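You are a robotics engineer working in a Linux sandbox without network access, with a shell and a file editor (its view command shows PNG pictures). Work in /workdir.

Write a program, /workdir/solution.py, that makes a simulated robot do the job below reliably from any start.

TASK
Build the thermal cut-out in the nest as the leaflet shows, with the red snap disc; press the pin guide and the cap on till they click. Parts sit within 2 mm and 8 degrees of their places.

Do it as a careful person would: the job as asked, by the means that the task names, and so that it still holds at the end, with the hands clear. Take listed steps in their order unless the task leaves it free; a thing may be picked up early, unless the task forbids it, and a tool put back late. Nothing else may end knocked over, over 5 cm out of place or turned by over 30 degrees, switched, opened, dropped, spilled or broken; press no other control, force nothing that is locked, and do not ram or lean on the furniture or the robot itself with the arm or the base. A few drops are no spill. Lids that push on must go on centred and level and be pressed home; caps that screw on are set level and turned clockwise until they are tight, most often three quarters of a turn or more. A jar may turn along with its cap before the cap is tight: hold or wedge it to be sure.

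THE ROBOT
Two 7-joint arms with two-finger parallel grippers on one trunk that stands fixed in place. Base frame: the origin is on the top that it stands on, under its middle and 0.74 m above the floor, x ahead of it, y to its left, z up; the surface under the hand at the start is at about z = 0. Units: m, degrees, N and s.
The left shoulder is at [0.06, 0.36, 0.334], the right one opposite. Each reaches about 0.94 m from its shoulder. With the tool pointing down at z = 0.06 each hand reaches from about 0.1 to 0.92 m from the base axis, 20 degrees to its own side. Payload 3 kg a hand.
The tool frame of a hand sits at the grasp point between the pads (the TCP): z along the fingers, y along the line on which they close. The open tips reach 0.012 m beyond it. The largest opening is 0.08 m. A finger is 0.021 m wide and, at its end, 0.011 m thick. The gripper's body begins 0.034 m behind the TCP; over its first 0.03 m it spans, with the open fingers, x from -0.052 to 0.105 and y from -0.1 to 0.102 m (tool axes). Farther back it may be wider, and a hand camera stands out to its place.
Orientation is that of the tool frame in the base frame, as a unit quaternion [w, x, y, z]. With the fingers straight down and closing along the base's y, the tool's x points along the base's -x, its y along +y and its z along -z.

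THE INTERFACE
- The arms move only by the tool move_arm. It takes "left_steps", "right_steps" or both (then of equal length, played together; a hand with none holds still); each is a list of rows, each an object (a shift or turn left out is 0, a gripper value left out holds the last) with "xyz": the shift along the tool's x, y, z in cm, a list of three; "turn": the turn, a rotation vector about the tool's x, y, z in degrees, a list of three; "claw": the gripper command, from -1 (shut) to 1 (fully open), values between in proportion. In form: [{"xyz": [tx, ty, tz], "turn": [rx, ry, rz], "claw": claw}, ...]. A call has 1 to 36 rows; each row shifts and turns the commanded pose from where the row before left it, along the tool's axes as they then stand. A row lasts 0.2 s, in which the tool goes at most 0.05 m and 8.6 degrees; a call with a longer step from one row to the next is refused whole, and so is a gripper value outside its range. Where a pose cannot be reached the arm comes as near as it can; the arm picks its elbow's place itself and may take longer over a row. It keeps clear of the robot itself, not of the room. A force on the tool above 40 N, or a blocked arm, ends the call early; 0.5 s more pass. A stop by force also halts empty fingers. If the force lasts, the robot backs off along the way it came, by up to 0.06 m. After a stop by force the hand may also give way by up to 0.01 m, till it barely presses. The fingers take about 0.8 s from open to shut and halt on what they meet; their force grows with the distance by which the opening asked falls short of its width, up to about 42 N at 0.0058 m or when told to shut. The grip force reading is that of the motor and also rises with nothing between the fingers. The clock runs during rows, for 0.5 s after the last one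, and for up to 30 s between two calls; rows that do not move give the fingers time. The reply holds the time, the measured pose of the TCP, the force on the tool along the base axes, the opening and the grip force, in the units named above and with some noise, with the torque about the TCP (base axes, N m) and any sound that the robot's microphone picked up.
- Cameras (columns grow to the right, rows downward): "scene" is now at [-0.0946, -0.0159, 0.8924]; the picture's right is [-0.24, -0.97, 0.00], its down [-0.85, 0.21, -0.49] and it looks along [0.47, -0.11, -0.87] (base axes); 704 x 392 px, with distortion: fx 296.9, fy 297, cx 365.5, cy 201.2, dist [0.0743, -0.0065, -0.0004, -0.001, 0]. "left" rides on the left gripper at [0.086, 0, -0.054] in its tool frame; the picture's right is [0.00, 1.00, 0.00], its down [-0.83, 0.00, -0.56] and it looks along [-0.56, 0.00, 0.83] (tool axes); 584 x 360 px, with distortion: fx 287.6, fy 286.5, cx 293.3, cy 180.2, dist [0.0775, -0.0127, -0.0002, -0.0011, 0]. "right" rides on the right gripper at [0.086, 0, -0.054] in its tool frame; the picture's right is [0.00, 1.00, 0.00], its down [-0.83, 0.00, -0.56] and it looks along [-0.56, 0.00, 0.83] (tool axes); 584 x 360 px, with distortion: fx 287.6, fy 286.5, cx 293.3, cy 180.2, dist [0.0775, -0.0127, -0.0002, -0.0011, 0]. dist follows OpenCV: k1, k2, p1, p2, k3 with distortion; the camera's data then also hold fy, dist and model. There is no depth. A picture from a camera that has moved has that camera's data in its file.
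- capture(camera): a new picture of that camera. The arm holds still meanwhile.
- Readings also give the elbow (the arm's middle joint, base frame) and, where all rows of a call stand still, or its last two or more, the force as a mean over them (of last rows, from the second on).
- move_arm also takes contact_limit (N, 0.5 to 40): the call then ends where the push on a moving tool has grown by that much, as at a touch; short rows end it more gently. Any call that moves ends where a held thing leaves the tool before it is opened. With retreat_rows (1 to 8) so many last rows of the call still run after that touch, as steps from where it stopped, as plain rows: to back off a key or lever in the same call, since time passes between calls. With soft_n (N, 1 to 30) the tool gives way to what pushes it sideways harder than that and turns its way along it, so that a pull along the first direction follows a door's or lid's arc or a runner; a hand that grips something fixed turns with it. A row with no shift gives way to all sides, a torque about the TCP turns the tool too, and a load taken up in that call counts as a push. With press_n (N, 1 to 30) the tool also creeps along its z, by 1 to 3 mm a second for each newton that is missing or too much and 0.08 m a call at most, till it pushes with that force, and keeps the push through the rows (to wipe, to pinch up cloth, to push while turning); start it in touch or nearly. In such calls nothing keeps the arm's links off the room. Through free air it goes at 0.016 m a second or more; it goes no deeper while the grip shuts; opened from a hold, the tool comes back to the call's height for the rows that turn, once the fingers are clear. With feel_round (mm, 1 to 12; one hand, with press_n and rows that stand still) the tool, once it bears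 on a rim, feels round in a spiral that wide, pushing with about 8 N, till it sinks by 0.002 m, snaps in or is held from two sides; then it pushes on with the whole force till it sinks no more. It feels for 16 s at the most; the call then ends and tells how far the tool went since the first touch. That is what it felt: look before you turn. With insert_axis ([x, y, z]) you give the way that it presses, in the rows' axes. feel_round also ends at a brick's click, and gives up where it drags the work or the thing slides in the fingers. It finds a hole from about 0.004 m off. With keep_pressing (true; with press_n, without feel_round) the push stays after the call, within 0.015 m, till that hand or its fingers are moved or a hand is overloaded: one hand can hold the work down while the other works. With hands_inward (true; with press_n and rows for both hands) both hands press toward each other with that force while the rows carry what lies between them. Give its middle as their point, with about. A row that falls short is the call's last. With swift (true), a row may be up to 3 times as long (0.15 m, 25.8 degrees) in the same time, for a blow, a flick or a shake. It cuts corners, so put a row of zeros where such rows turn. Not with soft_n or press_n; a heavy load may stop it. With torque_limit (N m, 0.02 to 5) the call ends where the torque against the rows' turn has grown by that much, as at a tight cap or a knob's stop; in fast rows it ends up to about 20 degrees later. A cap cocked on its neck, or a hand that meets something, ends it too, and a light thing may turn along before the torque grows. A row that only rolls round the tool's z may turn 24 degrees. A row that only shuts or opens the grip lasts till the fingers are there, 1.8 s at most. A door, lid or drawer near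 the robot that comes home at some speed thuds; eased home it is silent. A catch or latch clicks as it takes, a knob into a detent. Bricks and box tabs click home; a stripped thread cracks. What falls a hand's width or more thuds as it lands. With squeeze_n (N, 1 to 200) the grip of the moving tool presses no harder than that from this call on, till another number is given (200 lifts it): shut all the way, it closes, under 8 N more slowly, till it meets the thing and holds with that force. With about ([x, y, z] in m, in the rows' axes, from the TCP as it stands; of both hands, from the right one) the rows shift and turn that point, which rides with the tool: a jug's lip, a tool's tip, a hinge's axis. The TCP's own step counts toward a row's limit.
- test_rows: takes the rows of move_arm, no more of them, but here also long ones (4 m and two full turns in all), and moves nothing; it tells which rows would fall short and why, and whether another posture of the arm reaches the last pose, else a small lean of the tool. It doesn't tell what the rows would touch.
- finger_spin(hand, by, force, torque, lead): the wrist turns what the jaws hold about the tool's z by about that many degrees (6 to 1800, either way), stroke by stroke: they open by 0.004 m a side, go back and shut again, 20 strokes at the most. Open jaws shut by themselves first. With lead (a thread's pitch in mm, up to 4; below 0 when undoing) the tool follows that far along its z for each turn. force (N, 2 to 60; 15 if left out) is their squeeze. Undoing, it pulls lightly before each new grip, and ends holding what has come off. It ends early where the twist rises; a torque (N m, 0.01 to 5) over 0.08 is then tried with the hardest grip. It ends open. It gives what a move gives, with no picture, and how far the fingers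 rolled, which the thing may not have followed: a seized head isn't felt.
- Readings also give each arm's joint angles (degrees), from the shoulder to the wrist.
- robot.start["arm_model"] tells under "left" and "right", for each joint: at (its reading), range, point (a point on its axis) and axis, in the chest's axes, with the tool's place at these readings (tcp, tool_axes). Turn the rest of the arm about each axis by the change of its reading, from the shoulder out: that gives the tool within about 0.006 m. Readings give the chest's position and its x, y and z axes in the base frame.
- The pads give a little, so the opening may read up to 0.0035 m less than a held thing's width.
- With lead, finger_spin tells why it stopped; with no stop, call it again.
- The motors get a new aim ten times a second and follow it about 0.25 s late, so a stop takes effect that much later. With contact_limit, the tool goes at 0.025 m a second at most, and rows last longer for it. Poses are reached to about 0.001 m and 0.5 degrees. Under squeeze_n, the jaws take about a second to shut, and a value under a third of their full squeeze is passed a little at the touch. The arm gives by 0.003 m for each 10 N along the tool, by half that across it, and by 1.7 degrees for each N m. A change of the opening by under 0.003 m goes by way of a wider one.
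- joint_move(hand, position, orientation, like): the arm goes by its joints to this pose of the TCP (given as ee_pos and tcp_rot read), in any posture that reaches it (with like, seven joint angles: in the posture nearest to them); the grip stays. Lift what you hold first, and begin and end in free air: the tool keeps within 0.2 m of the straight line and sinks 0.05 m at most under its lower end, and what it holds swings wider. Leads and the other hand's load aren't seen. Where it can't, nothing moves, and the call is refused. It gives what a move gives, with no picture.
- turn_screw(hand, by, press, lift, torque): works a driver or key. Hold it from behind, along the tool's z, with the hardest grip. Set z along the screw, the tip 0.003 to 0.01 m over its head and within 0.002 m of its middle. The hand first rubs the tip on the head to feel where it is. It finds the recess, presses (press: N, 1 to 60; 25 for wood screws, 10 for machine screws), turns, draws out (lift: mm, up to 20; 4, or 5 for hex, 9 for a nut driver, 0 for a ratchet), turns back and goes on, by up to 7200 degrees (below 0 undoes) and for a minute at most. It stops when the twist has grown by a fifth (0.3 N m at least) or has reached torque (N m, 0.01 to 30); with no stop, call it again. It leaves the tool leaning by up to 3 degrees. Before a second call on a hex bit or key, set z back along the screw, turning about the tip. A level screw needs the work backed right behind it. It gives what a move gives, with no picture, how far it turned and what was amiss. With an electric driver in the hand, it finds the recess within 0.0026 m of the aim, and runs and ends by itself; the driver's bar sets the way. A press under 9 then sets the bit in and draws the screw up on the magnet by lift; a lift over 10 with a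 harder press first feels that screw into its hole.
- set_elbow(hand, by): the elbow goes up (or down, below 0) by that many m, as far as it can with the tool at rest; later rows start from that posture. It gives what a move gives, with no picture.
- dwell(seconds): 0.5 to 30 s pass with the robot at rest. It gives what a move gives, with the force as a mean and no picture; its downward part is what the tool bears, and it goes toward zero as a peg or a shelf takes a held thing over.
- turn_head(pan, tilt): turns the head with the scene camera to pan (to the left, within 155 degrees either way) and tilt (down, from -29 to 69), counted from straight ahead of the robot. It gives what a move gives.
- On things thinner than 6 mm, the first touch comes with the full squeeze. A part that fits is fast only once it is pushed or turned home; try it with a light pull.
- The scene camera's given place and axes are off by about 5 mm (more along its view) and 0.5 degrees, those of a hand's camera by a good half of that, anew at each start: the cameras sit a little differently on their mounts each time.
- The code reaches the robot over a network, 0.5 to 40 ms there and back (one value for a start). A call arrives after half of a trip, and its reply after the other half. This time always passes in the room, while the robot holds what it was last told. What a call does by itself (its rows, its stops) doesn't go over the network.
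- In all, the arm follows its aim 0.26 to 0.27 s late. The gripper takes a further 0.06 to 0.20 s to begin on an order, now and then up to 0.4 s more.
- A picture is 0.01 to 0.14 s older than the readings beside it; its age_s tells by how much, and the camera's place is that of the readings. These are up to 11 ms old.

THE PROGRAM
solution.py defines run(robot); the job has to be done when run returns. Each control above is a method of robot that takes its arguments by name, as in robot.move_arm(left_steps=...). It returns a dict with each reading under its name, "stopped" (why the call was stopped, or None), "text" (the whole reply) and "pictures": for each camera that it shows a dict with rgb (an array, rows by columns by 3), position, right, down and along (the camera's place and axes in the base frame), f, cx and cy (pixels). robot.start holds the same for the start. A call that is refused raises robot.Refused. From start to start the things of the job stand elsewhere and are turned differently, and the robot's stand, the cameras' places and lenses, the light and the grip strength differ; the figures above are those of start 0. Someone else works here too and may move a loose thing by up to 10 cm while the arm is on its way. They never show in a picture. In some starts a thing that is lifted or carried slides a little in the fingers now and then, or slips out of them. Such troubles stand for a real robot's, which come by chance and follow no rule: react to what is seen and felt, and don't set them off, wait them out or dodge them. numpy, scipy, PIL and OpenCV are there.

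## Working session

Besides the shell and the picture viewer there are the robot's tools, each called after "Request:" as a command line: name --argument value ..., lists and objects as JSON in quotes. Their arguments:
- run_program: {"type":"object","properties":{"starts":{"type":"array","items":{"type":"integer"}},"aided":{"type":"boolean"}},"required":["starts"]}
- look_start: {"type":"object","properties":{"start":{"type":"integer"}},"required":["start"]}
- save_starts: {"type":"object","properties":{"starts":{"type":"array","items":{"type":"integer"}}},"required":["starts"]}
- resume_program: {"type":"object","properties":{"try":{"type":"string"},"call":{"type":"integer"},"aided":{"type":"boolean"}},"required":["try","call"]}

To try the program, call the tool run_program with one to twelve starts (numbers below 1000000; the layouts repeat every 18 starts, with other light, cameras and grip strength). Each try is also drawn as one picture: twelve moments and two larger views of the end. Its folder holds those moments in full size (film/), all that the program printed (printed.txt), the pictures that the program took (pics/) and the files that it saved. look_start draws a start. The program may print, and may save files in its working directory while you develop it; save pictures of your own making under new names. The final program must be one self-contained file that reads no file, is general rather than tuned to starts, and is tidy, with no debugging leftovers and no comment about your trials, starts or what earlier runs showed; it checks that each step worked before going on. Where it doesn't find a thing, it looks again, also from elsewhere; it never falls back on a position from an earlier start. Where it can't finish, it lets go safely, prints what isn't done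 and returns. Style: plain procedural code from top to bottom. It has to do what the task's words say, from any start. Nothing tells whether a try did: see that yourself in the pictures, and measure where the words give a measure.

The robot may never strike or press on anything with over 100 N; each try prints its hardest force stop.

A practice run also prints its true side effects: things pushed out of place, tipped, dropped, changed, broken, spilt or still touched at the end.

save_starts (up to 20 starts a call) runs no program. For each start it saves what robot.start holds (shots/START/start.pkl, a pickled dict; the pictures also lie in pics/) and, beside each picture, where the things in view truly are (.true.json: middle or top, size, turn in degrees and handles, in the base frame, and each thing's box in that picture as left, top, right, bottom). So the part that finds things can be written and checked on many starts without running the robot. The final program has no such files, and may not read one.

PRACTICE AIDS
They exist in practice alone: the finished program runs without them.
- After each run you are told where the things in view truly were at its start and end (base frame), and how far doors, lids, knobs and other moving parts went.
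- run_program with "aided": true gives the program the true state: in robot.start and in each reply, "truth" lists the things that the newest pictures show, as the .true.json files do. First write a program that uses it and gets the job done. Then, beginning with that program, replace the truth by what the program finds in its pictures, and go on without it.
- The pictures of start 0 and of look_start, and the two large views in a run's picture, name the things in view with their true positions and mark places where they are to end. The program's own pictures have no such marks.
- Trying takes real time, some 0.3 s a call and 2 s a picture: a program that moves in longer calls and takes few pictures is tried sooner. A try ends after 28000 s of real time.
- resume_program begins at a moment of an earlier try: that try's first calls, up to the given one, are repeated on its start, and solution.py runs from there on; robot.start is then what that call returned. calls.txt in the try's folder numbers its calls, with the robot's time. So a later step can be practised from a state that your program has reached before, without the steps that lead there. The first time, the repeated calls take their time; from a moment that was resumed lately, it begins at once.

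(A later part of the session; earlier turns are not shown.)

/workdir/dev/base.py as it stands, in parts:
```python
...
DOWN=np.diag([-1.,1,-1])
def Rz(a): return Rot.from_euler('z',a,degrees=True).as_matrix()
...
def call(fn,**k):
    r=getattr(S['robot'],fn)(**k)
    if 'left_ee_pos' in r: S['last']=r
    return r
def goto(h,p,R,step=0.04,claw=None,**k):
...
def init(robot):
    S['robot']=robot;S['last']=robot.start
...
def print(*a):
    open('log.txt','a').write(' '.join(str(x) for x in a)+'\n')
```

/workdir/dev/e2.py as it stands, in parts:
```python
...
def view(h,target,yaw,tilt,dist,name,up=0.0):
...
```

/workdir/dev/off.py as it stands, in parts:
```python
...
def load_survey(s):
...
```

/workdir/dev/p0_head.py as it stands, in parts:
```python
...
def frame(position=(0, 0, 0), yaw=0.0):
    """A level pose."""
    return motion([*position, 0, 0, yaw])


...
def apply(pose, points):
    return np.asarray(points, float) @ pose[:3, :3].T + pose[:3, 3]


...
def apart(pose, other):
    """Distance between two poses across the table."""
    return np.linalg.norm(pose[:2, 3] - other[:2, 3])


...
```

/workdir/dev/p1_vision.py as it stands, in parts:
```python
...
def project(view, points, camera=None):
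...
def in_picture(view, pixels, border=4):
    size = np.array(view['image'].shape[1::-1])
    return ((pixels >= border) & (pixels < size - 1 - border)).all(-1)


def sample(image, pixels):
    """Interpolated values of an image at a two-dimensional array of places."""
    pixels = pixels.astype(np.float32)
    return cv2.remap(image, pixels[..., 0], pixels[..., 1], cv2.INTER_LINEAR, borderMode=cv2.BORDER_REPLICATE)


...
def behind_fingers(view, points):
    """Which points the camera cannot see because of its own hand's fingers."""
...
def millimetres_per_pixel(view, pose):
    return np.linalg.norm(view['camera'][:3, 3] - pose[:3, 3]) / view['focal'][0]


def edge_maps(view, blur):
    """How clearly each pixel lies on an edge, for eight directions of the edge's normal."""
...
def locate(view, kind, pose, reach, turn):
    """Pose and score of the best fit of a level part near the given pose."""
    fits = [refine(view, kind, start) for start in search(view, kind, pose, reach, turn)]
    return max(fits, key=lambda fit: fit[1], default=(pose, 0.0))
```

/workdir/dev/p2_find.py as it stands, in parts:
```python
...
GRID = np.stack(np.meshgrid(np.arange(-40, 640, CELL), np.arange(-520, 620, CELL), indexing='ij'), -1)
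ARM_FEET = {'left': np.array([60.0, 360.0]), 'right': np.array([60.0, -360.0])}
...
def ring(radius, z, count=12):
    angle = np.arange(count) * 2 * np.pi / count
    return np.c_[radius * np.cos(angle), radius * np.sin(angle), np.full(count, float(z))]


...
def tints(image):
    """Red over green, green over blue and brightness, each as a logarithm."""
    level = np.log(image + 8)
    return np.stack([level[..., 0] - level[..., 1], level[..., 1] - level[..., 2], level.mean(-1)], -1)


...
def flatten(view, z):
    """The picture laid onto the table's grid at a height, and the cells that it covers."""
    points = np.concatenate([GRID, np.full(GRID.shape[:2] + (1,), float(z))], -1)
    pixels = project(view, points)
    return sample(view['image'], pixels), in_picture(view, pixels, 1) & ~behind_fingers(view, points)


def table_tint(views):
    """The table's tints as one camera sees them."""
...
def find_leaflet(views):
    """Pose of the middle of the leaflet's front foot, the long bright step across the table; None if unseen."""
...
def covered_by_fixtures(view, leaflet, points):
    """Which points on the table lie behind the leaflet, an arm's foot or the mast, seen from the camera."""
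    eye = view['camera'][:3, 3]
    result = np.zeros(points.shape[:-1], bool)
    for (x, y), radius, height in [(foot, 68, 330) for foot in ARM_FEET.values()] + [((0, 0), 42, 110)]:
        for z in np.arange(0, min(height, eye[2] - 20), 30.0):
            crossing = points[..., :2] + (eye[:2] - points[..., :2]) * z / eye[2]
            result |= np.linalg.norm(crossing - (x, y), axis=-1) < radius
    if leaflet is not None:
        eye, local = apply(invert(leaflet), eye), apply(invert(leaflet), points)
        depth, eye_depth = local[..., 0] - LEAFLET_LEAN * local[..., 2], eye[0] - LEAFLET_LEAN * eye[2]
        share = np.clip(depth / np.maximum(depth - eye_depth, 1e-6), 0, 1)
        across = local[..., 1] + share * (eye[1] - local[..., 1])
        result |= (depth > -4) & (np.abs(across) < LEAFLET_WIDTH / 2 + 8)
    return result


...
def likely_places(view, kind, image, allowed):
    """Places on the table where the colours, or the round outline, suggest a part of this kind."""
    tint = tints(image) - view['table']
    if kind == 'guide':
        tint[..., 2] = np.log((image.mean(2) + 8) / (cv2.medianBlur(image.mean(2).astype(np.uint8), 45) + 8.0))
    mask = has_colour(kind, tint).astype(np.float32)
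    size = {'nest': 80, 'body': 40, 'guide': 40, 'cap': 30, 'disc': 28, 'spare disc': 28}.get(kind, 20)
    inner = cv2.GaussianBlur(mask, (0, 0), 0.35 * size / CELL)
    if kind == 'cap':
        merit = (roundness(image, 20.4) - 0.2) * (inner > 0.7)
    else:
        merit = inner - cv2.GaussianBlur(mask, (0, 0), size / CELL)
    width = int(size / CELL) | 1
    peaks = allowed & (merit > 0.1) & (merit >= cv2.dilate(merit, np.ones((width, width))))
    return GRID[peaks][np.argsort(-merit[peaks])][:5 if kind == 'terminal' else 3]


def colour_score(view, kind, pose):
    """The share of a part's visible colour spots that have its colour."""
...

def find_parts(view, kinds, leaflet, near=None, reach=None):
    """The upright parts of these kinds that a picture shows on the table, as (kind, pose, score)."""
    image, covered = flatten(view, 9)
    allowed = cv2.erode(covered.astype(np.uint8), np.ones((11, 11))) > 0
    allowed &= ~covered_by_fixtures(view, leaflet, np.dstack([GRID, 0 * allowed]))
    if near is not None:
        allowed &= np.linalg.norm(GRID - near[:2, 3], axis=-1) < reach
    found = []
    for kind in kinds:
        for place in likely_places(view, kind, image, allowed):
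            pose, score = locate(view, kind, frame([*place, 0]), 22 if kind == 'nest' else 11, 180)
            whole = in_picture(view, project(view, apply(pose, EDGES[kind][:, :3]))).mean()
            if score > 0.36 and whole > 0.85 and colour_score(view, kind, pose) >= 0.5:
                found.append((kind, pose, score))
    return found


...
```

```bash
cd /workdir; python3 - <<'E'
s=open('dev/p2_find.py').read()
s=s.replace('''def find_parts(view,''','''def alone_score(view, kind, pose):
    """The share of a line round the part's outline in the picture that shows bare table."""
    outline = cv2.convexHull(project(view, apply(pose, EDGES[kind][:, :3])).astype(np.float32))[:, 0]
    scale = millimetres_per_pixel(view, pose)
    corner = np.floor(outline.min(0) - 10 / scale - 4)
    mask = np.full(np.ceil(outline.max(0) + 10 / scale + 4 - corner).astype(int)[::-1], 1, np.uint8)
    cv2.fillConvexPoly(mask, np.rint(outline - corner).astype(np.int32), 0)
    distance = cv2.distanceTransform(mask, cv2.DIST_L2, 3)
    pixels = np.argwhere(np.abs(distance - 2 / scale - 1.5) < 0.6)[:, ::-1] + corner
    tint = tints(sample(view['image'], pixels[None])[0]) - view['table']
    return float(np.mean((tint[:, 0] < 0.14) & (tint[:, 1] < 0.18)))


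def plain_score(view, pose):
    """The share of the cap's face that is free of edges."""
    spots = apply(pose, np.vstack([ring(radius, 11.7, 3 * radius) for radius in (4, 8, 12, 15)]))
    edges = sample(edge_maps(view, 1).max(0), project(view, spots)[None])
    return float(np.mean(edges < 0.4))


def credibility(view, kind, pose, score):
    """The edge score of a part on the table, lessened where colours or surroundings don't suit it."""
    score *= min(1.0, 0.25 + colour_score(view, kind, pose)) * min(1.0, 0.15 + alone_score(view, kind, pose))
    return score * plain_score(view, pose) if kind == 'cap' else score


def find_parts(view,''')
s=s.replace('''            if score > 0.36 and whole > 0.85 and colour_score(view, kind, pose) >= 0.5:
                found.append((kind, pose, score))''','''            score = credibility(view, kind, pose, score)
            if score > 0.3 and whole > 0.85:
                found.append((kind, pose, score))''')
s=s.replace('''    return GRID[peaks][np.argsort(-merit[peaks])][:5 if kind == 'terminal' else 3]''','''    if kind in ('terminal', 'bridge'):
        warm = (tint[..., 0] + tint[..., 1] > 0.35).astype(np.float32)
        peaks &= cv2.blur(warm, (21, 21)) < 0.4
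    return GRID[peaks][np.argsort(-merit[peaks])][:6 if kind in ('terminal', 'bridge') else 3]''')
s=s.replace("[(foot, 68, 330) for foot in ARM_FEET.values()]","[(foot, 72, 330) for foot in ARM_FEET.values()]")
open('dev/p2_find.py','w').write(s)
E
cat > dev/t3.py <<'E'
exec(open('dev/off.py').read())
rows=[]
for s in map(int,sys.argv[2:]):
    views,parts,truth=load_survey(s)
    for h in('left','right'):
        tt=table_tint([v for v in views if v['hand']==h])
        for v in views:
            if v['hand']==h: v['table']=tt
    lf=find_leaflet(views)
    for v in views:
        image, covered = flatten(v, 9)
        allowed = cv2.erode(covered.astype(np.uint8), np.ones((11, 11))) > 0
        allowed &= ~covered_by_fixtures(v, lf, np.dstack([GRID, 0 * allowed]))
        for kind in SHAPES:
            hit=[]
            for place in likely_places(v, kind, image, allowed):
                pose, score = locate(v, kind, frame([*place, 0]), 22 if kind == 'nest' else 11, 180)
                m=[i for i,(k,p) in enumerate(parts) if k==kind and apart(p,pose)<9];hit+=m
                rows.append((s,v['name'],kind,bool(m),pose[:2,3].round(),score,colour_score(v,kind,pose),alone_score(v,kind,pose),plain_score(v,pose),credibility(v,kind,pose,score)))
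            for i,(k,p) in enumerate(parts):
                around = apply(p, ring(60 if k == 'nest' else 25, 9))
                if k==kind and i not in hit and (in_picture(v, project(v, around)) & ~behind_fingers(v, around)& ~covered_by_fixtures(v, lf, around)).all():
                    L=likely_places(v, kind, image, allowed)
                    print('miss',s,v['name'],k,p[:2,3],(L-p[:2,3]).round().tolist())
pickle.dump(rows,open(sys.argv[1],'wb'))
E
(python3 dev/t3.py r1.pkl $(seq 18 26) > o1.txt 2>&1 &  python3 dev/t3.py r2.pkl $(seq 27 35) > o2.txt 2>&1; wait); cat o1.txt o2.txt
cat > dev/t3b.py <<'E'
import pickle,numpy as np
np.set_printoptions(precision=2,suppress=True)
rows=pickle.load(open('r1.pkl','rb'))+pickle.load(open('r2.pkl','rb'))
for k in sorted(set(r[2] for r in rows)):
    T=sorted([r for r in rows if r[2]==k and r[3]],key=lambda r:r[-1]);F=sorted([r for r in rows if r[2]==k and not r[3]],key=lambda r:-r[-1])
    print(k,len(T),len(F))
    for r in T[:2]+F[:3]: print('   ',*r[:2],*r[3:5],np.array(r[5:]))
E
python3 dev/t3b.py
```

```text
miss 20 right1 body [164.  45.] [[-20.0, 3.0], [-122.0, -331.0]]
miss 23 left1 body [284. 243.] [[-20.0, 11.0]]
body 35 48
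    25 right1 True [207. 178.] [0.35 1.   0.93 0.23 0.35]
    21 left0 True [273. 218.] [0.36 1.   1.   0.23 0.36]
    24 right0 False [224. 135.] [0.63 1.   0.94 0.19 0.63]
    34 left1 False [351.  27.] [0.43 1.   1.   0.3  0.43]
    21 left0 False [268. 202.] [0.42 1.   1.   0.21 0.42]
bridge 65 63
    27 right1 True [372.   2.] [0.62 0.88 1.   0.39 0.62]
    22 left1 True [ 169. -193.] [0.62 1.   0.98 0.22 0.62]
    35 right0 False [435. 135.] [0.61 0.71 1.   0.29 0.59]
    26 right1 False [ 67. 146.] [0.48 0.88 0.76 0.33 0.44]
    26 right1 False [ 67. 146.] [0.48 0.88 0.76 0.33 0.44]
cap 40 174
    34 right1 True [194. -25.] [0.41 1.   1.   0.89 0.36]
    23 right0 True [ 266. -132.] [0.47 1.   1.   0.88 0.41]
    35 left0 False [296.  43.] [0.31 1.   1.   0.97 0.3 ]
    29 left0 False [245. 123.] [0.37 1.   1.   0.79 0.29]
    35 left1 False [300.  42.] [0.31 0.83 1.   0.91 0.28]
disc 45 34
    27 right1 True [204. -84.] [0.67 1.   0.99 0.04 0.67]
    26 left0 True [346.  49.] [0.7  1.   1.   0.06 0.7 ]
    28 left0 False [505. 477.] [0.29 0.08 0.82 0.32 0.09]
    26 left1 False [216. 428.] [0.25 0.42 0.35 0.27 0.08]
    28 left1 False [269. 448.] [0.25 0.25 0.49 0.25 0.08]
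guide 41 175
    34 right1 True [162. 145.] [0.47 0.75 1.   0.17 0.47]
    20 right1 True [177. 131.] [0.55 1.   1.   0.24 0.55]
    30 right0 False [361. -35.] [0.25 1.   0.89 0.71 0.25]
    30 right0 False [359. -92.] [0.24 1.   0.88 0.59 0.24]
    18 right1 False [ 46. -11.] [0.23 1.   1.   0.49 0.23]
nest 67 3
    21 left1 True [294.  59.] [0.42 0.83 1.   0.75 0.42]
    34 left0 True [253. 160.] [0.47 1.   1.   0.93 0.47]
    33 right0 False [ 450. -542.] [0.33 1.   1.   1.   0.33]
    30 right1 False [ 114. -496.] [0.29 1.   1.   1.   0.29]
    33 left1 False [318.  87.] [0.38 0.   1.   0.62 0.09]
spare disc 46 0
    21 left1 True [413.  19.] [0.57 0.8  1.   0.41 0.57]
    27 right0 True [418. -76.] [0.63 1.   1.   0.09 0.63]
terminal 96 46
    30 left1 True [362. -66.] [0.42 0.75 1.   0.09 0.42]
    29 right0 True [305. -25.] [0.49 0.62 1.   0.31 0.43]
    23 left1 False [ 376. -159.] [0.5  0.88 1.   0.36 0.5 ]
    21 left0 False [435. 529.] [0.49 1.   0.78 0.39 0.45]
    19 left1 False [389. 474.] [0.43 0.86 0.78 0.54 0.41]
```

```bash
cd /workdir; cat > dev/e5.py <<'E'
def run(robot):
    init(robot)
    h='right'
    goto('left',[0.45,0.4,0.35],DOWN)
    goto(h,[0.3,-0.1,0.12],Rz(90)@DOWN); call('dwell',seconds=1)
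    data=[]
    def step(tag,rows,**k):
        r=call('move_arm',right_steps=rows,**k)
        p,R=pose(h); d=np.sum([x.get('xyz',[0,0,0]) for x in rows],0)*10
        data.append((tag,d,p*1000,np.degrees(Rot.from_matrix(R@(Rz(90)@DOWN).T).as_rotvec()),r['right_joint angles'],r['time_s']))
    step('0',[{}])
    for i in range(40): step('y.1',[{'xyz':[0,0.01,0]}])
    for i in range(25): step('-y.2',[{'xyz':[0,-0.02,0]}])
    for i in range(30): step('z.5',[{'xyz':[0,0,0.05]}])
    for i in range(15): step('x.2cl',[{'xyz':[0.02,0,0]}],contact_limit=5)
    for i in range(8): step('zz',[{'xyz':[0,0,-0.5]},{'xyz':[0,0,0.5]}])
    for i in range(8): step('z3',[{'xyz':[0,0,0.03]}]*10,contact_limit=5)
    for i in range(8): step('soft',[{'xyz':[0.02,0,0]}],soft_n=10)
    pickle.dump(data,open('data.pkl','wb'))
E
cat dev/base.py dev/e5.py > solution.py
```

```text
(no output)
```

Request:
run_program --starts '[0]' --aided true

```text
start 0: the program ran to its end; ended at 123 s after 138 calls; force stops 0; side effects: none; picture: runs/008_start0/film.png
truly, at the start (base frame, m): ceramic body middle [0.28, 0.079, 0.012], turned -107.0 degrees; terminal block middle [0.367, -0.186, 0.007], turned 148.0 degrees; terminal block middle [0.184, -0.17, 0.007], turned -118.0 degrees; contact bridge middle [0.222, -0.082, 0.007], turned -82.0 degrees; red snap disc middle [0.43, -0.005, 0.004], turned 122.0 degrees; pin guide middle [0.431, -0.342, 0.006], turned 84.0 degrees; sensing cap middle [0.448, -0.07, 0.006], turned 169.0 degrees; leaflet middle [0.622, -0.176, 0.133], turned -88.0 degrees; blue snap disc middle [0.42, -0.18, 0.004], turned 90.0 degrees; thumb nut middle [0.44, 0.26, 0.008], turned 90.0 degrees; thumb nut middle [0.38, 0.26, 0.008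], turned 90.0 degrees; brass spacer middle [0.44, 0.33, 0.006], turned -90.0 degrees; cartridge heater middle [0.308, 0.258, 0.03], turned -90.0 degrees; dial thermometer middle [0.308, 0.32, 0.041], turned -90.0 degrees; brass spacer middle [0.38, 0.33, 0.006], turned -90.0 degrees; ceramic stand-off middle [0.44, 0.395, 0.01], turned -90.0 degrees
truly, at the end (base frame, m): ceramic body middle [0.28, 0.079, 0.012], turned -107.0 degrees; terminal block middle [0.367, -0.186, 0.007], turned 148.0 degrees; terminal block middle [0.184, -0.17, 0.007], turned -118.0 degrees; contact bridge middle [0.222, -0.082, 0.007], turned -82.0 degrees; red snap disc middle [0.43, -0.005, 0.004], turned 122.0 degrees; sensing cap middle [0.448, -0.07, 0.006], turned 169.0 degrees; blue snap disc middle [0.42, -0.18, 0.004], turned 90.0 degrees; leaflet middle [0.622, -0.176, 0.133], turned -88.0 degrees; dial thermometer middle [0.308, 0.32, 0.041], turned -90.0 degrees; ceramic stand-off middle [0.44, 0.395, 0.01], turned -90.0 degrees; ceramic stand-off middle [0.38, 0.395, 0.01], turned -90.0 degrees; cartridge heater middle [0.308, 0.382, 0.03], turned -90.0 degrees; brass spacer middle [0.44, 0.33, 0.006], turned -90.0 degrees; finger guard middle [0.44, 0.57, 0.036], turned -90.0 degrees; brass spacer middle [0.38, 0.33, 0.006], turned -90.0 degrees; leaflet middle [0.623, 0.57, 0.133], turned -90.0 degrees
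```

```bash
cd /workdir; ls; ls dev; wc -l dev/*.py
```

```text
dev
m1.png
m2.png
m3.png
o1.txt
o2.txt
ov.py
ov0.png
ov1.png
ov2.png
pics
r1.pkl
r2.pkl
runs
shots
solution.py
start0
base.py
crop.py
e1.py
e2.py
e3.py
e4.py
e5.py
fitdim.py
mont.py
off.py
p0_head.py
p1_vision.py
p2_find.py
t1.py
t2.py
t3.py
t3b.py
   50 dev/base.py
   19 dev/crop.py
   14 dev/e1.py
   30 dev/e2.py
   39 dev/e3.py
   11 dev/e4.py
   19 dev/e5.py
  130 dev/fitdim.py
   14 dev/mont.py
   20 dev/off.py
  131 dev/p0_head.py
  191 dev/p1_vision.py
  227 dev/p2_find.py
   22 dev/t1.py
   24 dev/t2.py
   25 dev/t3.py
    7 dev/t3b.py
  973 total
```

```bash
cd /workdir; cat dev/p0_head.py dev/p1_vision.py
```

```text
"""Assemble the thermal cut-out in its nest.

Order: ceramic body, two terminal blocks, contact bridge, pin guide, red snap disc, sensing cap.
Lengths are in mm and angles in degrees; a pose is a 4 x 4 matrix in the robot's base frame.
"""
import cv2
import numpy as np
from scipy.spatial.transform import Rotation


# ---------------------------------------------------------------- geometry

def frame(position=(0, 0, 0), yaw=0.0):
    """A level pose."""
    return motion([*position, 0, 0, yaw])


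def motion(step):
    """The pose given by a shift and a rotation vector."""
    pose = np.eye(4)
    pose[:3, :3] = Rotation.from_rotvec(step[3:6], degrees=True).as_matrix()
    pose[:3, 3] = step[:3]
    return pose


def difference(start, end):
    """Shift and rotation vector from one pose to another, in the axes of the first."""
    step = invert(start) @ end
    return np.r_[step[:3, 3], Rotation.from_matrix(step[:3, :3]).as_rotvec(degrees=True)]


def invert(pose):
    return np.linalg.inv(pose)


def apply(pose, points):
    return np.asarray(points, float) @ pose[:3, :3].T + pose[:3, 3]


def shifted(pose, shift):
    """The pose moved along the base axes."""
    return frame(shift) @ pose


def yaw_of(pose):
    return np.degrees(np.arctan2(-pose[0, 1], pose[1, 1]))


def wrap(angle, period=360.0):
    return (angle + period / 2) % period - period / 2


def apart(pose, other):
    """Distance between two poses across the table."""
    return np.linalg.norm(pose[:2, 3] - other[:2, 3])


# ---------------------------------------------------------------- shapes of the parts

def box(x0, x1, y0, y1, z0, z1, solid=True):
    return solid, 'box', (min(x0, x1), max(x0, x1), min(y0, y1), max(y0, y1), z0, z1)


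def cylinder(x, y, radius, z0, z1, solid=True):
    return solid, 'cylinder', (x, y, radius, z0, z1)


def half_body(s):
    return [box(-22.9, 22.9, s * 13.1, s * 19.9, 6, 18), box(-6.8, 6.8, s * 5.9, s * 12.6, 6, 15.7),
            box(17.1, 22.9, s * 4.7, s * 13.1, 6, 18), box(-17.1, -22.9, s * 4.7, s * 13.1, 6, 18),
            cylinder(s * 18.5, s * 16.1, 1.9, 18, 20.5)]


SHAPES = {
    'nest': [box(-55, 55, -40, 40, 0, 20.5), box(-34.8, 34.8, -20.8, 20.8, 16, 20.5, False)],
    'body': [box(-33.9, 33.9, -19.9, 19.9, 0, 6)] + half_body(1) + half_body(-1),
    'terminal': [box(2.1, 11.9, -5.9, 5.9, 0, 12), box(-5.1, 2.1, -3.9, 3.9, 0, 6),
                 box(-11.9, -5.1, -5.9, 5.9, 0, 6), cylinder(7, 0, 3.4, 12, 14)],
    'bridge': [box(-15.9, 15.9, -4.9, 4.9, 0, 2.9), cylinder(0, 0, 3.9, 2.9, 12.8)],
    'guide': [box(-22.9, 22.9, -19.9, 19.9, 0, 8), cylinder(0, 0, 18.3, 8, 12.5),
              cylinder(0, 0, 15.5, 8, 12.5, False), cylinder(0, 0, 4.9, 0, 8, False),
              cylinder(18.5, 16.2, 2.6, 0, 8, False), cylinder(-18.5, -16.2, 2.6, 0, 8, False)],
    'disc': [cylinder(0, 0, 15, 0, 8), cylinder(0, 0, 10.4, 7, 8, False)],
    'cap': [cylinder(0, 0, 20.4, 0, 11.7)],
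}
SHAPES['spare disc'] = SHAPES['disc']

# The turn after which a part looks the same again; 0 for a round one.
PERIOD = {'nest': 180, 'body': 180, 'terminal': 360, 'bridge': 180, 'guide': 180,
          'disc': 0, 'cap': 0, 'spare disc': 0}


def inside(shape, points):
    x, y, z = points[..., 0], points[..., 1], points[..., 2]
    result = np.zeros(x.shape, bool)
    for solid, form, d in shape:
        hit = (z > d[-2]) & (z < d[-1])
        if form == 'box':
            hit &= (x > d[0]) & (x < d[1]) & (y > d[2]) & (y < d[3])
        else:
            hit &= (x - d[0]) ** 2 + (y - d[1]) ** 2 < d[2] ** 2
        result = result | hit if solid else result & ~hit
    return result


def creases(shape):
    """Points about 1 mm apart on the sharp edges of a shape, with the edges' directions."""
    axes, rows = np.eye(3), []
    for _, form, d in shape:
        if form == 'cylinder':
            angle = np.linspace(0, 2 * np.pi, 2 * int(3.2 * d[2]), endpoint=False)
            out = np.c_[np.cos(angle), np.sin(angle), 0 * angle]
            for z in d[3:]:
                rows.append(np.c_[out * d[2] + [d[0], d[1], z], np.cross(axes[2], out), out, 0 * out + axes[2]])
            continue
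        limits = np.reshape(d, (3, 2))
        for a, b, c in ((0, 1, 2), (1, 2, 0), (2, 0, 1)):
            count = int(limits[a, 1] - limits[a, 0] - 1)
            for i, j in ((0, 0), (0, 1), (1, 0), (1, 1)):
                points = np.zeros((max(count, 0), 3))
                points[:, a] = limits[a].mean() + np.arange(len(points)) - (count - 1) / 2
                points[:, b], points[:, c] = limits[b, i], limits[c, j]
                rows.append(np.c_[points, np.tile(axes[[a, b, c]].ravel(), (len(points), 1))])
    rows = np.vstack(rows)
    filled = sum(inside(shape, rows[:, :3] + i * rows[:, 6:9] + j * rows[:, 9:]).astype(int)
                 for i in (-0.15, 0.15) for j in (-0.15, 0.15))
    return rows[filled % 2 == 1, :6]


EDGES = {kind: creases(shape) for kind, shape in SHAPES.items()}


# ---------------------------------------------------------------- pictures and edge fitting

def make_view(picture, correction):
    """A picture with its camera's pose; the correction takes out the error of the camera's mount."""
    given = np.eye(4)
    given[:3, :3] = Rotation.from_matrix(np.c_[picture['right'], picture['down'], picture['along']]).as_matrix()
    given[:3, 3] = 1000 * np.asarray(picture['position'])
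    return {'image': cv2.GaussianBlur(picture['rgb'].astype(np.float32), (0, 0), 0.7),
            'given': given, 'camera': given @ motion(correction), 'blockers': [], 'maps': {},
            'focal': np.array([picture['f'], picture.get('fy', picture['f'])]),
            'centre': np.array([picture['cx'], picture['cy']]),
            'distortion': picture.get('dist', np.zeros(5))}


def project(view, points, camera=None):
    local = apply(invert(view['camera'] if camera is None else camera), points)
    x, y = (np.clip(local[..., i] / np.maximum(local[..., 2], 1.0), -1.6, 1.6) for i in (0, 1))
    k1, k2, p1, p2, k3 = view['distortion']
    r2 = x * x + y * y
    gain = 1 + r2 * (k1 + r2 * (k2 + r2 * k3))
    bent = np.stack([x * gain + 2 * p1 * x * y + p2 * (r2 + 2 * x * x),
                     y * gain + p1 * (r2 + 2 * y * y) + 2 * p2 * x * y], -1)
    return bent * view['focal'] + view['centre']


def in_picture(view, pixels, border=4):
    size = np.array(view['image'].shape[1::-1])
    return ((pixels >= border) & (pixels < size - 1 - border)).all(-1)


def sample(image, pixels):
    """Interpolated values of an image at a two-dimensional array of places."""
    pixels = pixels.astype(np.float32)
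    return cv2.remap(image, pixels[..., 0], pixels[..., 1], cv2.INTER_LINEAR, borderMode=cv2.BORDER_REPLICATE)


def hidden(view, points, blockers):
    """Which points have one of the (shape, pose) pairs between them and the camera."""
    rays = view['camera'][:3, 3] - points
    rays /= np.linalg.norm(rays, axis=1)[:, None]
    result = np.zeros(len(points), bool)
    for shape, pose in blockers:
        back = invert(pose)
        steps = np.r_[np.arange(0.5, 12, 0.8), np.arange(12, 64, 2.0)]
        result |= inside(shape, apply(back, points)[:, None] + (rays @ pose[:3, :3])[:, None] * steps[:, None]).any(1)
    return result


def behind_fingers(view, points):
    """Which points the camera cannot see because of its own hand's fingers."""
    if 'fingers' not in view:
        return np.zeros(points.shape[:-1], bool)
    eye = apply(invert(view['tool']), view['camera'][:3, 3])
    rays = apply(invert(view['tool']), points) - eye
    rays[np.abs(rays) < 1e-6] = 1e-6
    result = np.zeros(points.shape[:-1], bool)
    for low, high in view['fingers']:
        a, b = (low - eye) / rays, (high - eye) / rays
        enter, leave = np.minimum(a, b).max(-1), np.maximum(a, b).min(-1)
        result |= (enter < leave) & (enter < 1)
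    return result


def visible_edges(view, kind, pose, stride=1):
    """The visible edge points of a part (in its own frame), their pixels and the edges' normals there."""
    edges = EDGES[kind][::stride]
    points = apply(pose, edges[:, :3])
    pixels = project(view, points)
    keep = in_picture(view, pixels) & ~behind_fingers(view, points)
    keep[keep] = ~hidden(view, points[keep], [(SHAPES[kind], pose)] + view['blockers'])
    edges, pixels = edges[keep], pixels[keep]
    along = project(view, apply(pose, edges[:, :3] + 0.1 * edges[:, 3:])) - pixels
    along /= np.linalg.norm(along, axis=1)[:, None] + 1e-9
    return edges[:, :3], pixels, np.c_[-along[:, 1], along[:, 0]]


def millimetres_per_pixel(view, pose):
    return np.linalg.norm(view['camera'][:3, 3] - pose[:3, 3]) / view['focal'][0]


def edge_maps(view, blur):
    """How clearly each pixel lies on an edge, for eight directions of the edge's normal."""
    if blur not in view['maps']:
        image = np.log(view['image'] + 20)
        if blur > 1:
            image = cv2.GaussianBlur(image, (0, 0), 0.5 * blur)
        gx, gy = (cv2.Sobel(image, cv2.CV_32F, *order) * blur / 8 for order in ((1, 0), (0, 1)))
        xx, xy, yy = (gx * gx).sum(2), (gx * gy).sum(2), (gy * gy).sum(2)
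        across = [np.sqrt(np.maximum(np.cos(a) ** 2 * xx + np.sin(2 * a) * xy + np.sin(a) ** 2 * yy, 0))
                  for a in np.arange(8) * np.pi / 8]
        across = np.array(across, np.float32)
        strength = np.maximum(across - np.roll(across, 4, axis=0), 0)
        view['maps'][blur] = strength / (strength + 0.06)
    return view['maps'][blur]


def search(view, kind, pose, reach, turn, keep=3):
    """The best matches for a part within a reach and a turn of the given pose, on a grid."""
    scale = millimetres_per_pixel(view, pose)
    blur = int(np.clip(round(1.0 / scale), 1, 3))
    maps, step = edge_maps(view, blur), scale * blur
    line = np.arange(-np.ceil(reach / step), np.ceil(reach / step) + 1) * step
    shifts = np.stack(np.meshgrid(line, line), -1).reshape(-1, 2)
    radius = np.linalg.norm(EDGES[kind][:, :2], axis=1).max()
    turn = min(turn, PERIOD[kind] / 2)
    yaws = np.linspace(-turn, turn, 1 + 2 * int(np.ceil(np.radians(turn) * radius / (1.6 * step))))
    found = []
    for yaw in yaws:
        turned = pose @ frame(yaw=yaw)
        points, pixels, normals = visible_edges(view, kind, turned, 1 + len(EDGES[kind]) // 320)
        if len(points) < 15:
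            continue
        points = apply(turned, points)
        slope = np.stack([project(view, points + axis) - pixels for axis in np.eye(3)[:2]])
        places = np.rint(pixels + np.tensordot(shifts, slope, 1)).astype(int)
        direction = np.rint(np.arctan2(normals[:, 1], normals[:, 0]) / (np.pi / 8)).astype(int) % 8
        scores = maps[direction, places[..., 1].clip(0, maps.shape[1] - 1),
                      places[..., 0].clip(0, maps.shape[2] - 1)].mean(1)
        found.append((scores.max(), yaw, shifted(turned, [*shifts[scores.argmax()], 0])))
    best = []
    for _, yaw, candidate in sorted(found, key=lambda f: -f[0]):
        if len(best) < keep and all(abs(wrap(yaw - other, PERIOD[kind])) > 20 for other, _ in best):
            best.append((yaw, candidate))
    return [candidate for _, candidate in best]


def match_edges(view, kind, pose, reach):
    """Pairs the model's visible edge points with the picture's edges within a reach in pixels."""
    points, pixels, normals = visible_edges(view, kind, pose)
    if len(points) == 0:
        return points, pixels, normals, np.zeros(0), np.zeros(0)
    steps = np.arange(-reach - 1, reach + 1.01, 0.25)
    lines = pixels[:, None] + steps[:, None] * normals[:, None]
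    along = np.c_[normals[:, 1], -normals[:, 0]][:, None]
    profiles = [sample(view['image'], lines + k * along) for k in (-1, 0, 1)]
    profile = sum(profiles) / 3
    slope = np.linalg.norm(profile[:, 6:] - profile[:, :-6], axis=2)
    sideways = np.linalg.norm(profiles[2] - profiles[0], axis=2)[:, 3:-3]
    contrast = np.maximum(slope - 0.5 * sideways, 0) / (profile[:, 3:-3].mean(2) + 20)
    peaks = (slope[:, 1:-1] >= slope[:, :-2]) & (slope[:, 1:-1] > slope[:, 2:])
    merit = peaks * np.sqrt(contrast[:, 1:-1]) * np.exp(-0.5 * (steps[4:-4] / (0.6 * reach)) ** 2)
    row, best = np.arange(len(points)), merit.argmax(1) + 1
    before, peak, after = slope[row, best - 1], slope[row, best], slope[row, best + 1]
    offset = steps[best + 3] + 0.25 * np.clip((before - after) / (2 * (before - 2 * peak + after) - 1e-9), -0.5, 0.5)
    weight = (merit.max(1) > 0) * contrast[row, best] ** 2 / (contrast[row, best] ** 2 + 0.08 ** 2)
    return points, pixels + offset[:, None] * normals, normals, weight, offset


def robust_step(residuals, weights, sigmas, so_far, width):
    """One Gauss-Newton step that discounts outliers; sigmas tell how far each unknown may be from its start."""
    size = len(sigmas)
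    base = residuals(np.zeros(size))
    slope = np.stack([(residuals(0.01 * axis) - base) / 0.01 for axis in np.eye(size)], 1)
    prior, step = np.diag(1 / np.square(sigmas)), np.zeros(size)
    for _ in range(6):
        trust = weights / (1 + ((base + slope @ step) / width) ** 2)
        step = -np.linalg.solve(slope.T @ (slope * trust[:, None]) + prior, slope.T @ (trust * base) + prior @ so_far)
    return step


def edge_score(view, kind, pose):
    """The share of a part's visible edges that the picture bears out at this pose."""
    _, _, _, weight, offset = match_edges(view, kind, pose, 2)
    return float(np.sum(weight * np.exp(-0.5 * (offset / 0.8) ** 2)) / max(len(weight), 30))


def refine(view, kind, pose, sigmas=None, reaches=(4, 3, 2, 2)):
    """Fits a part's pose to the picture's edges. By default the part stays level at its height."""
    if sigmas is None:
        sigmas = (20, 20, 0, 0, 0, 20 if PERIOD[kind] else 0)
    free = np.eye(6)[np.flatnonzero(sigmas)]
    total = np.zeros(len(free))
    for reach in reaches:
        points, targets, normals, weights, _ = match_edges(view, kind, pose, reach)
        if weights.sum() < 5:
            break

        def residuals(step):
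            return ((project(view, apply(pose @ motion(step @ free), points)) - targets) * normals).sum(1)

        step = robust_step(residuals, weights, free @ sigmas, total, 0.25 * reach)
        pose, total = pose @ motion(step @ free), total + step
    return pose, edge_score(view, kind, pose)


def locate(view, kind, pose, reach, turn):
    """Pose and score of the best fit of a level part near the given pose."""
    fits = [refine(view, kind, start) for start in search(view, kind, pose, reach, turn)]
    return max(fits, key=lambda fit: fit[1], default=(pose, 0.0))
```

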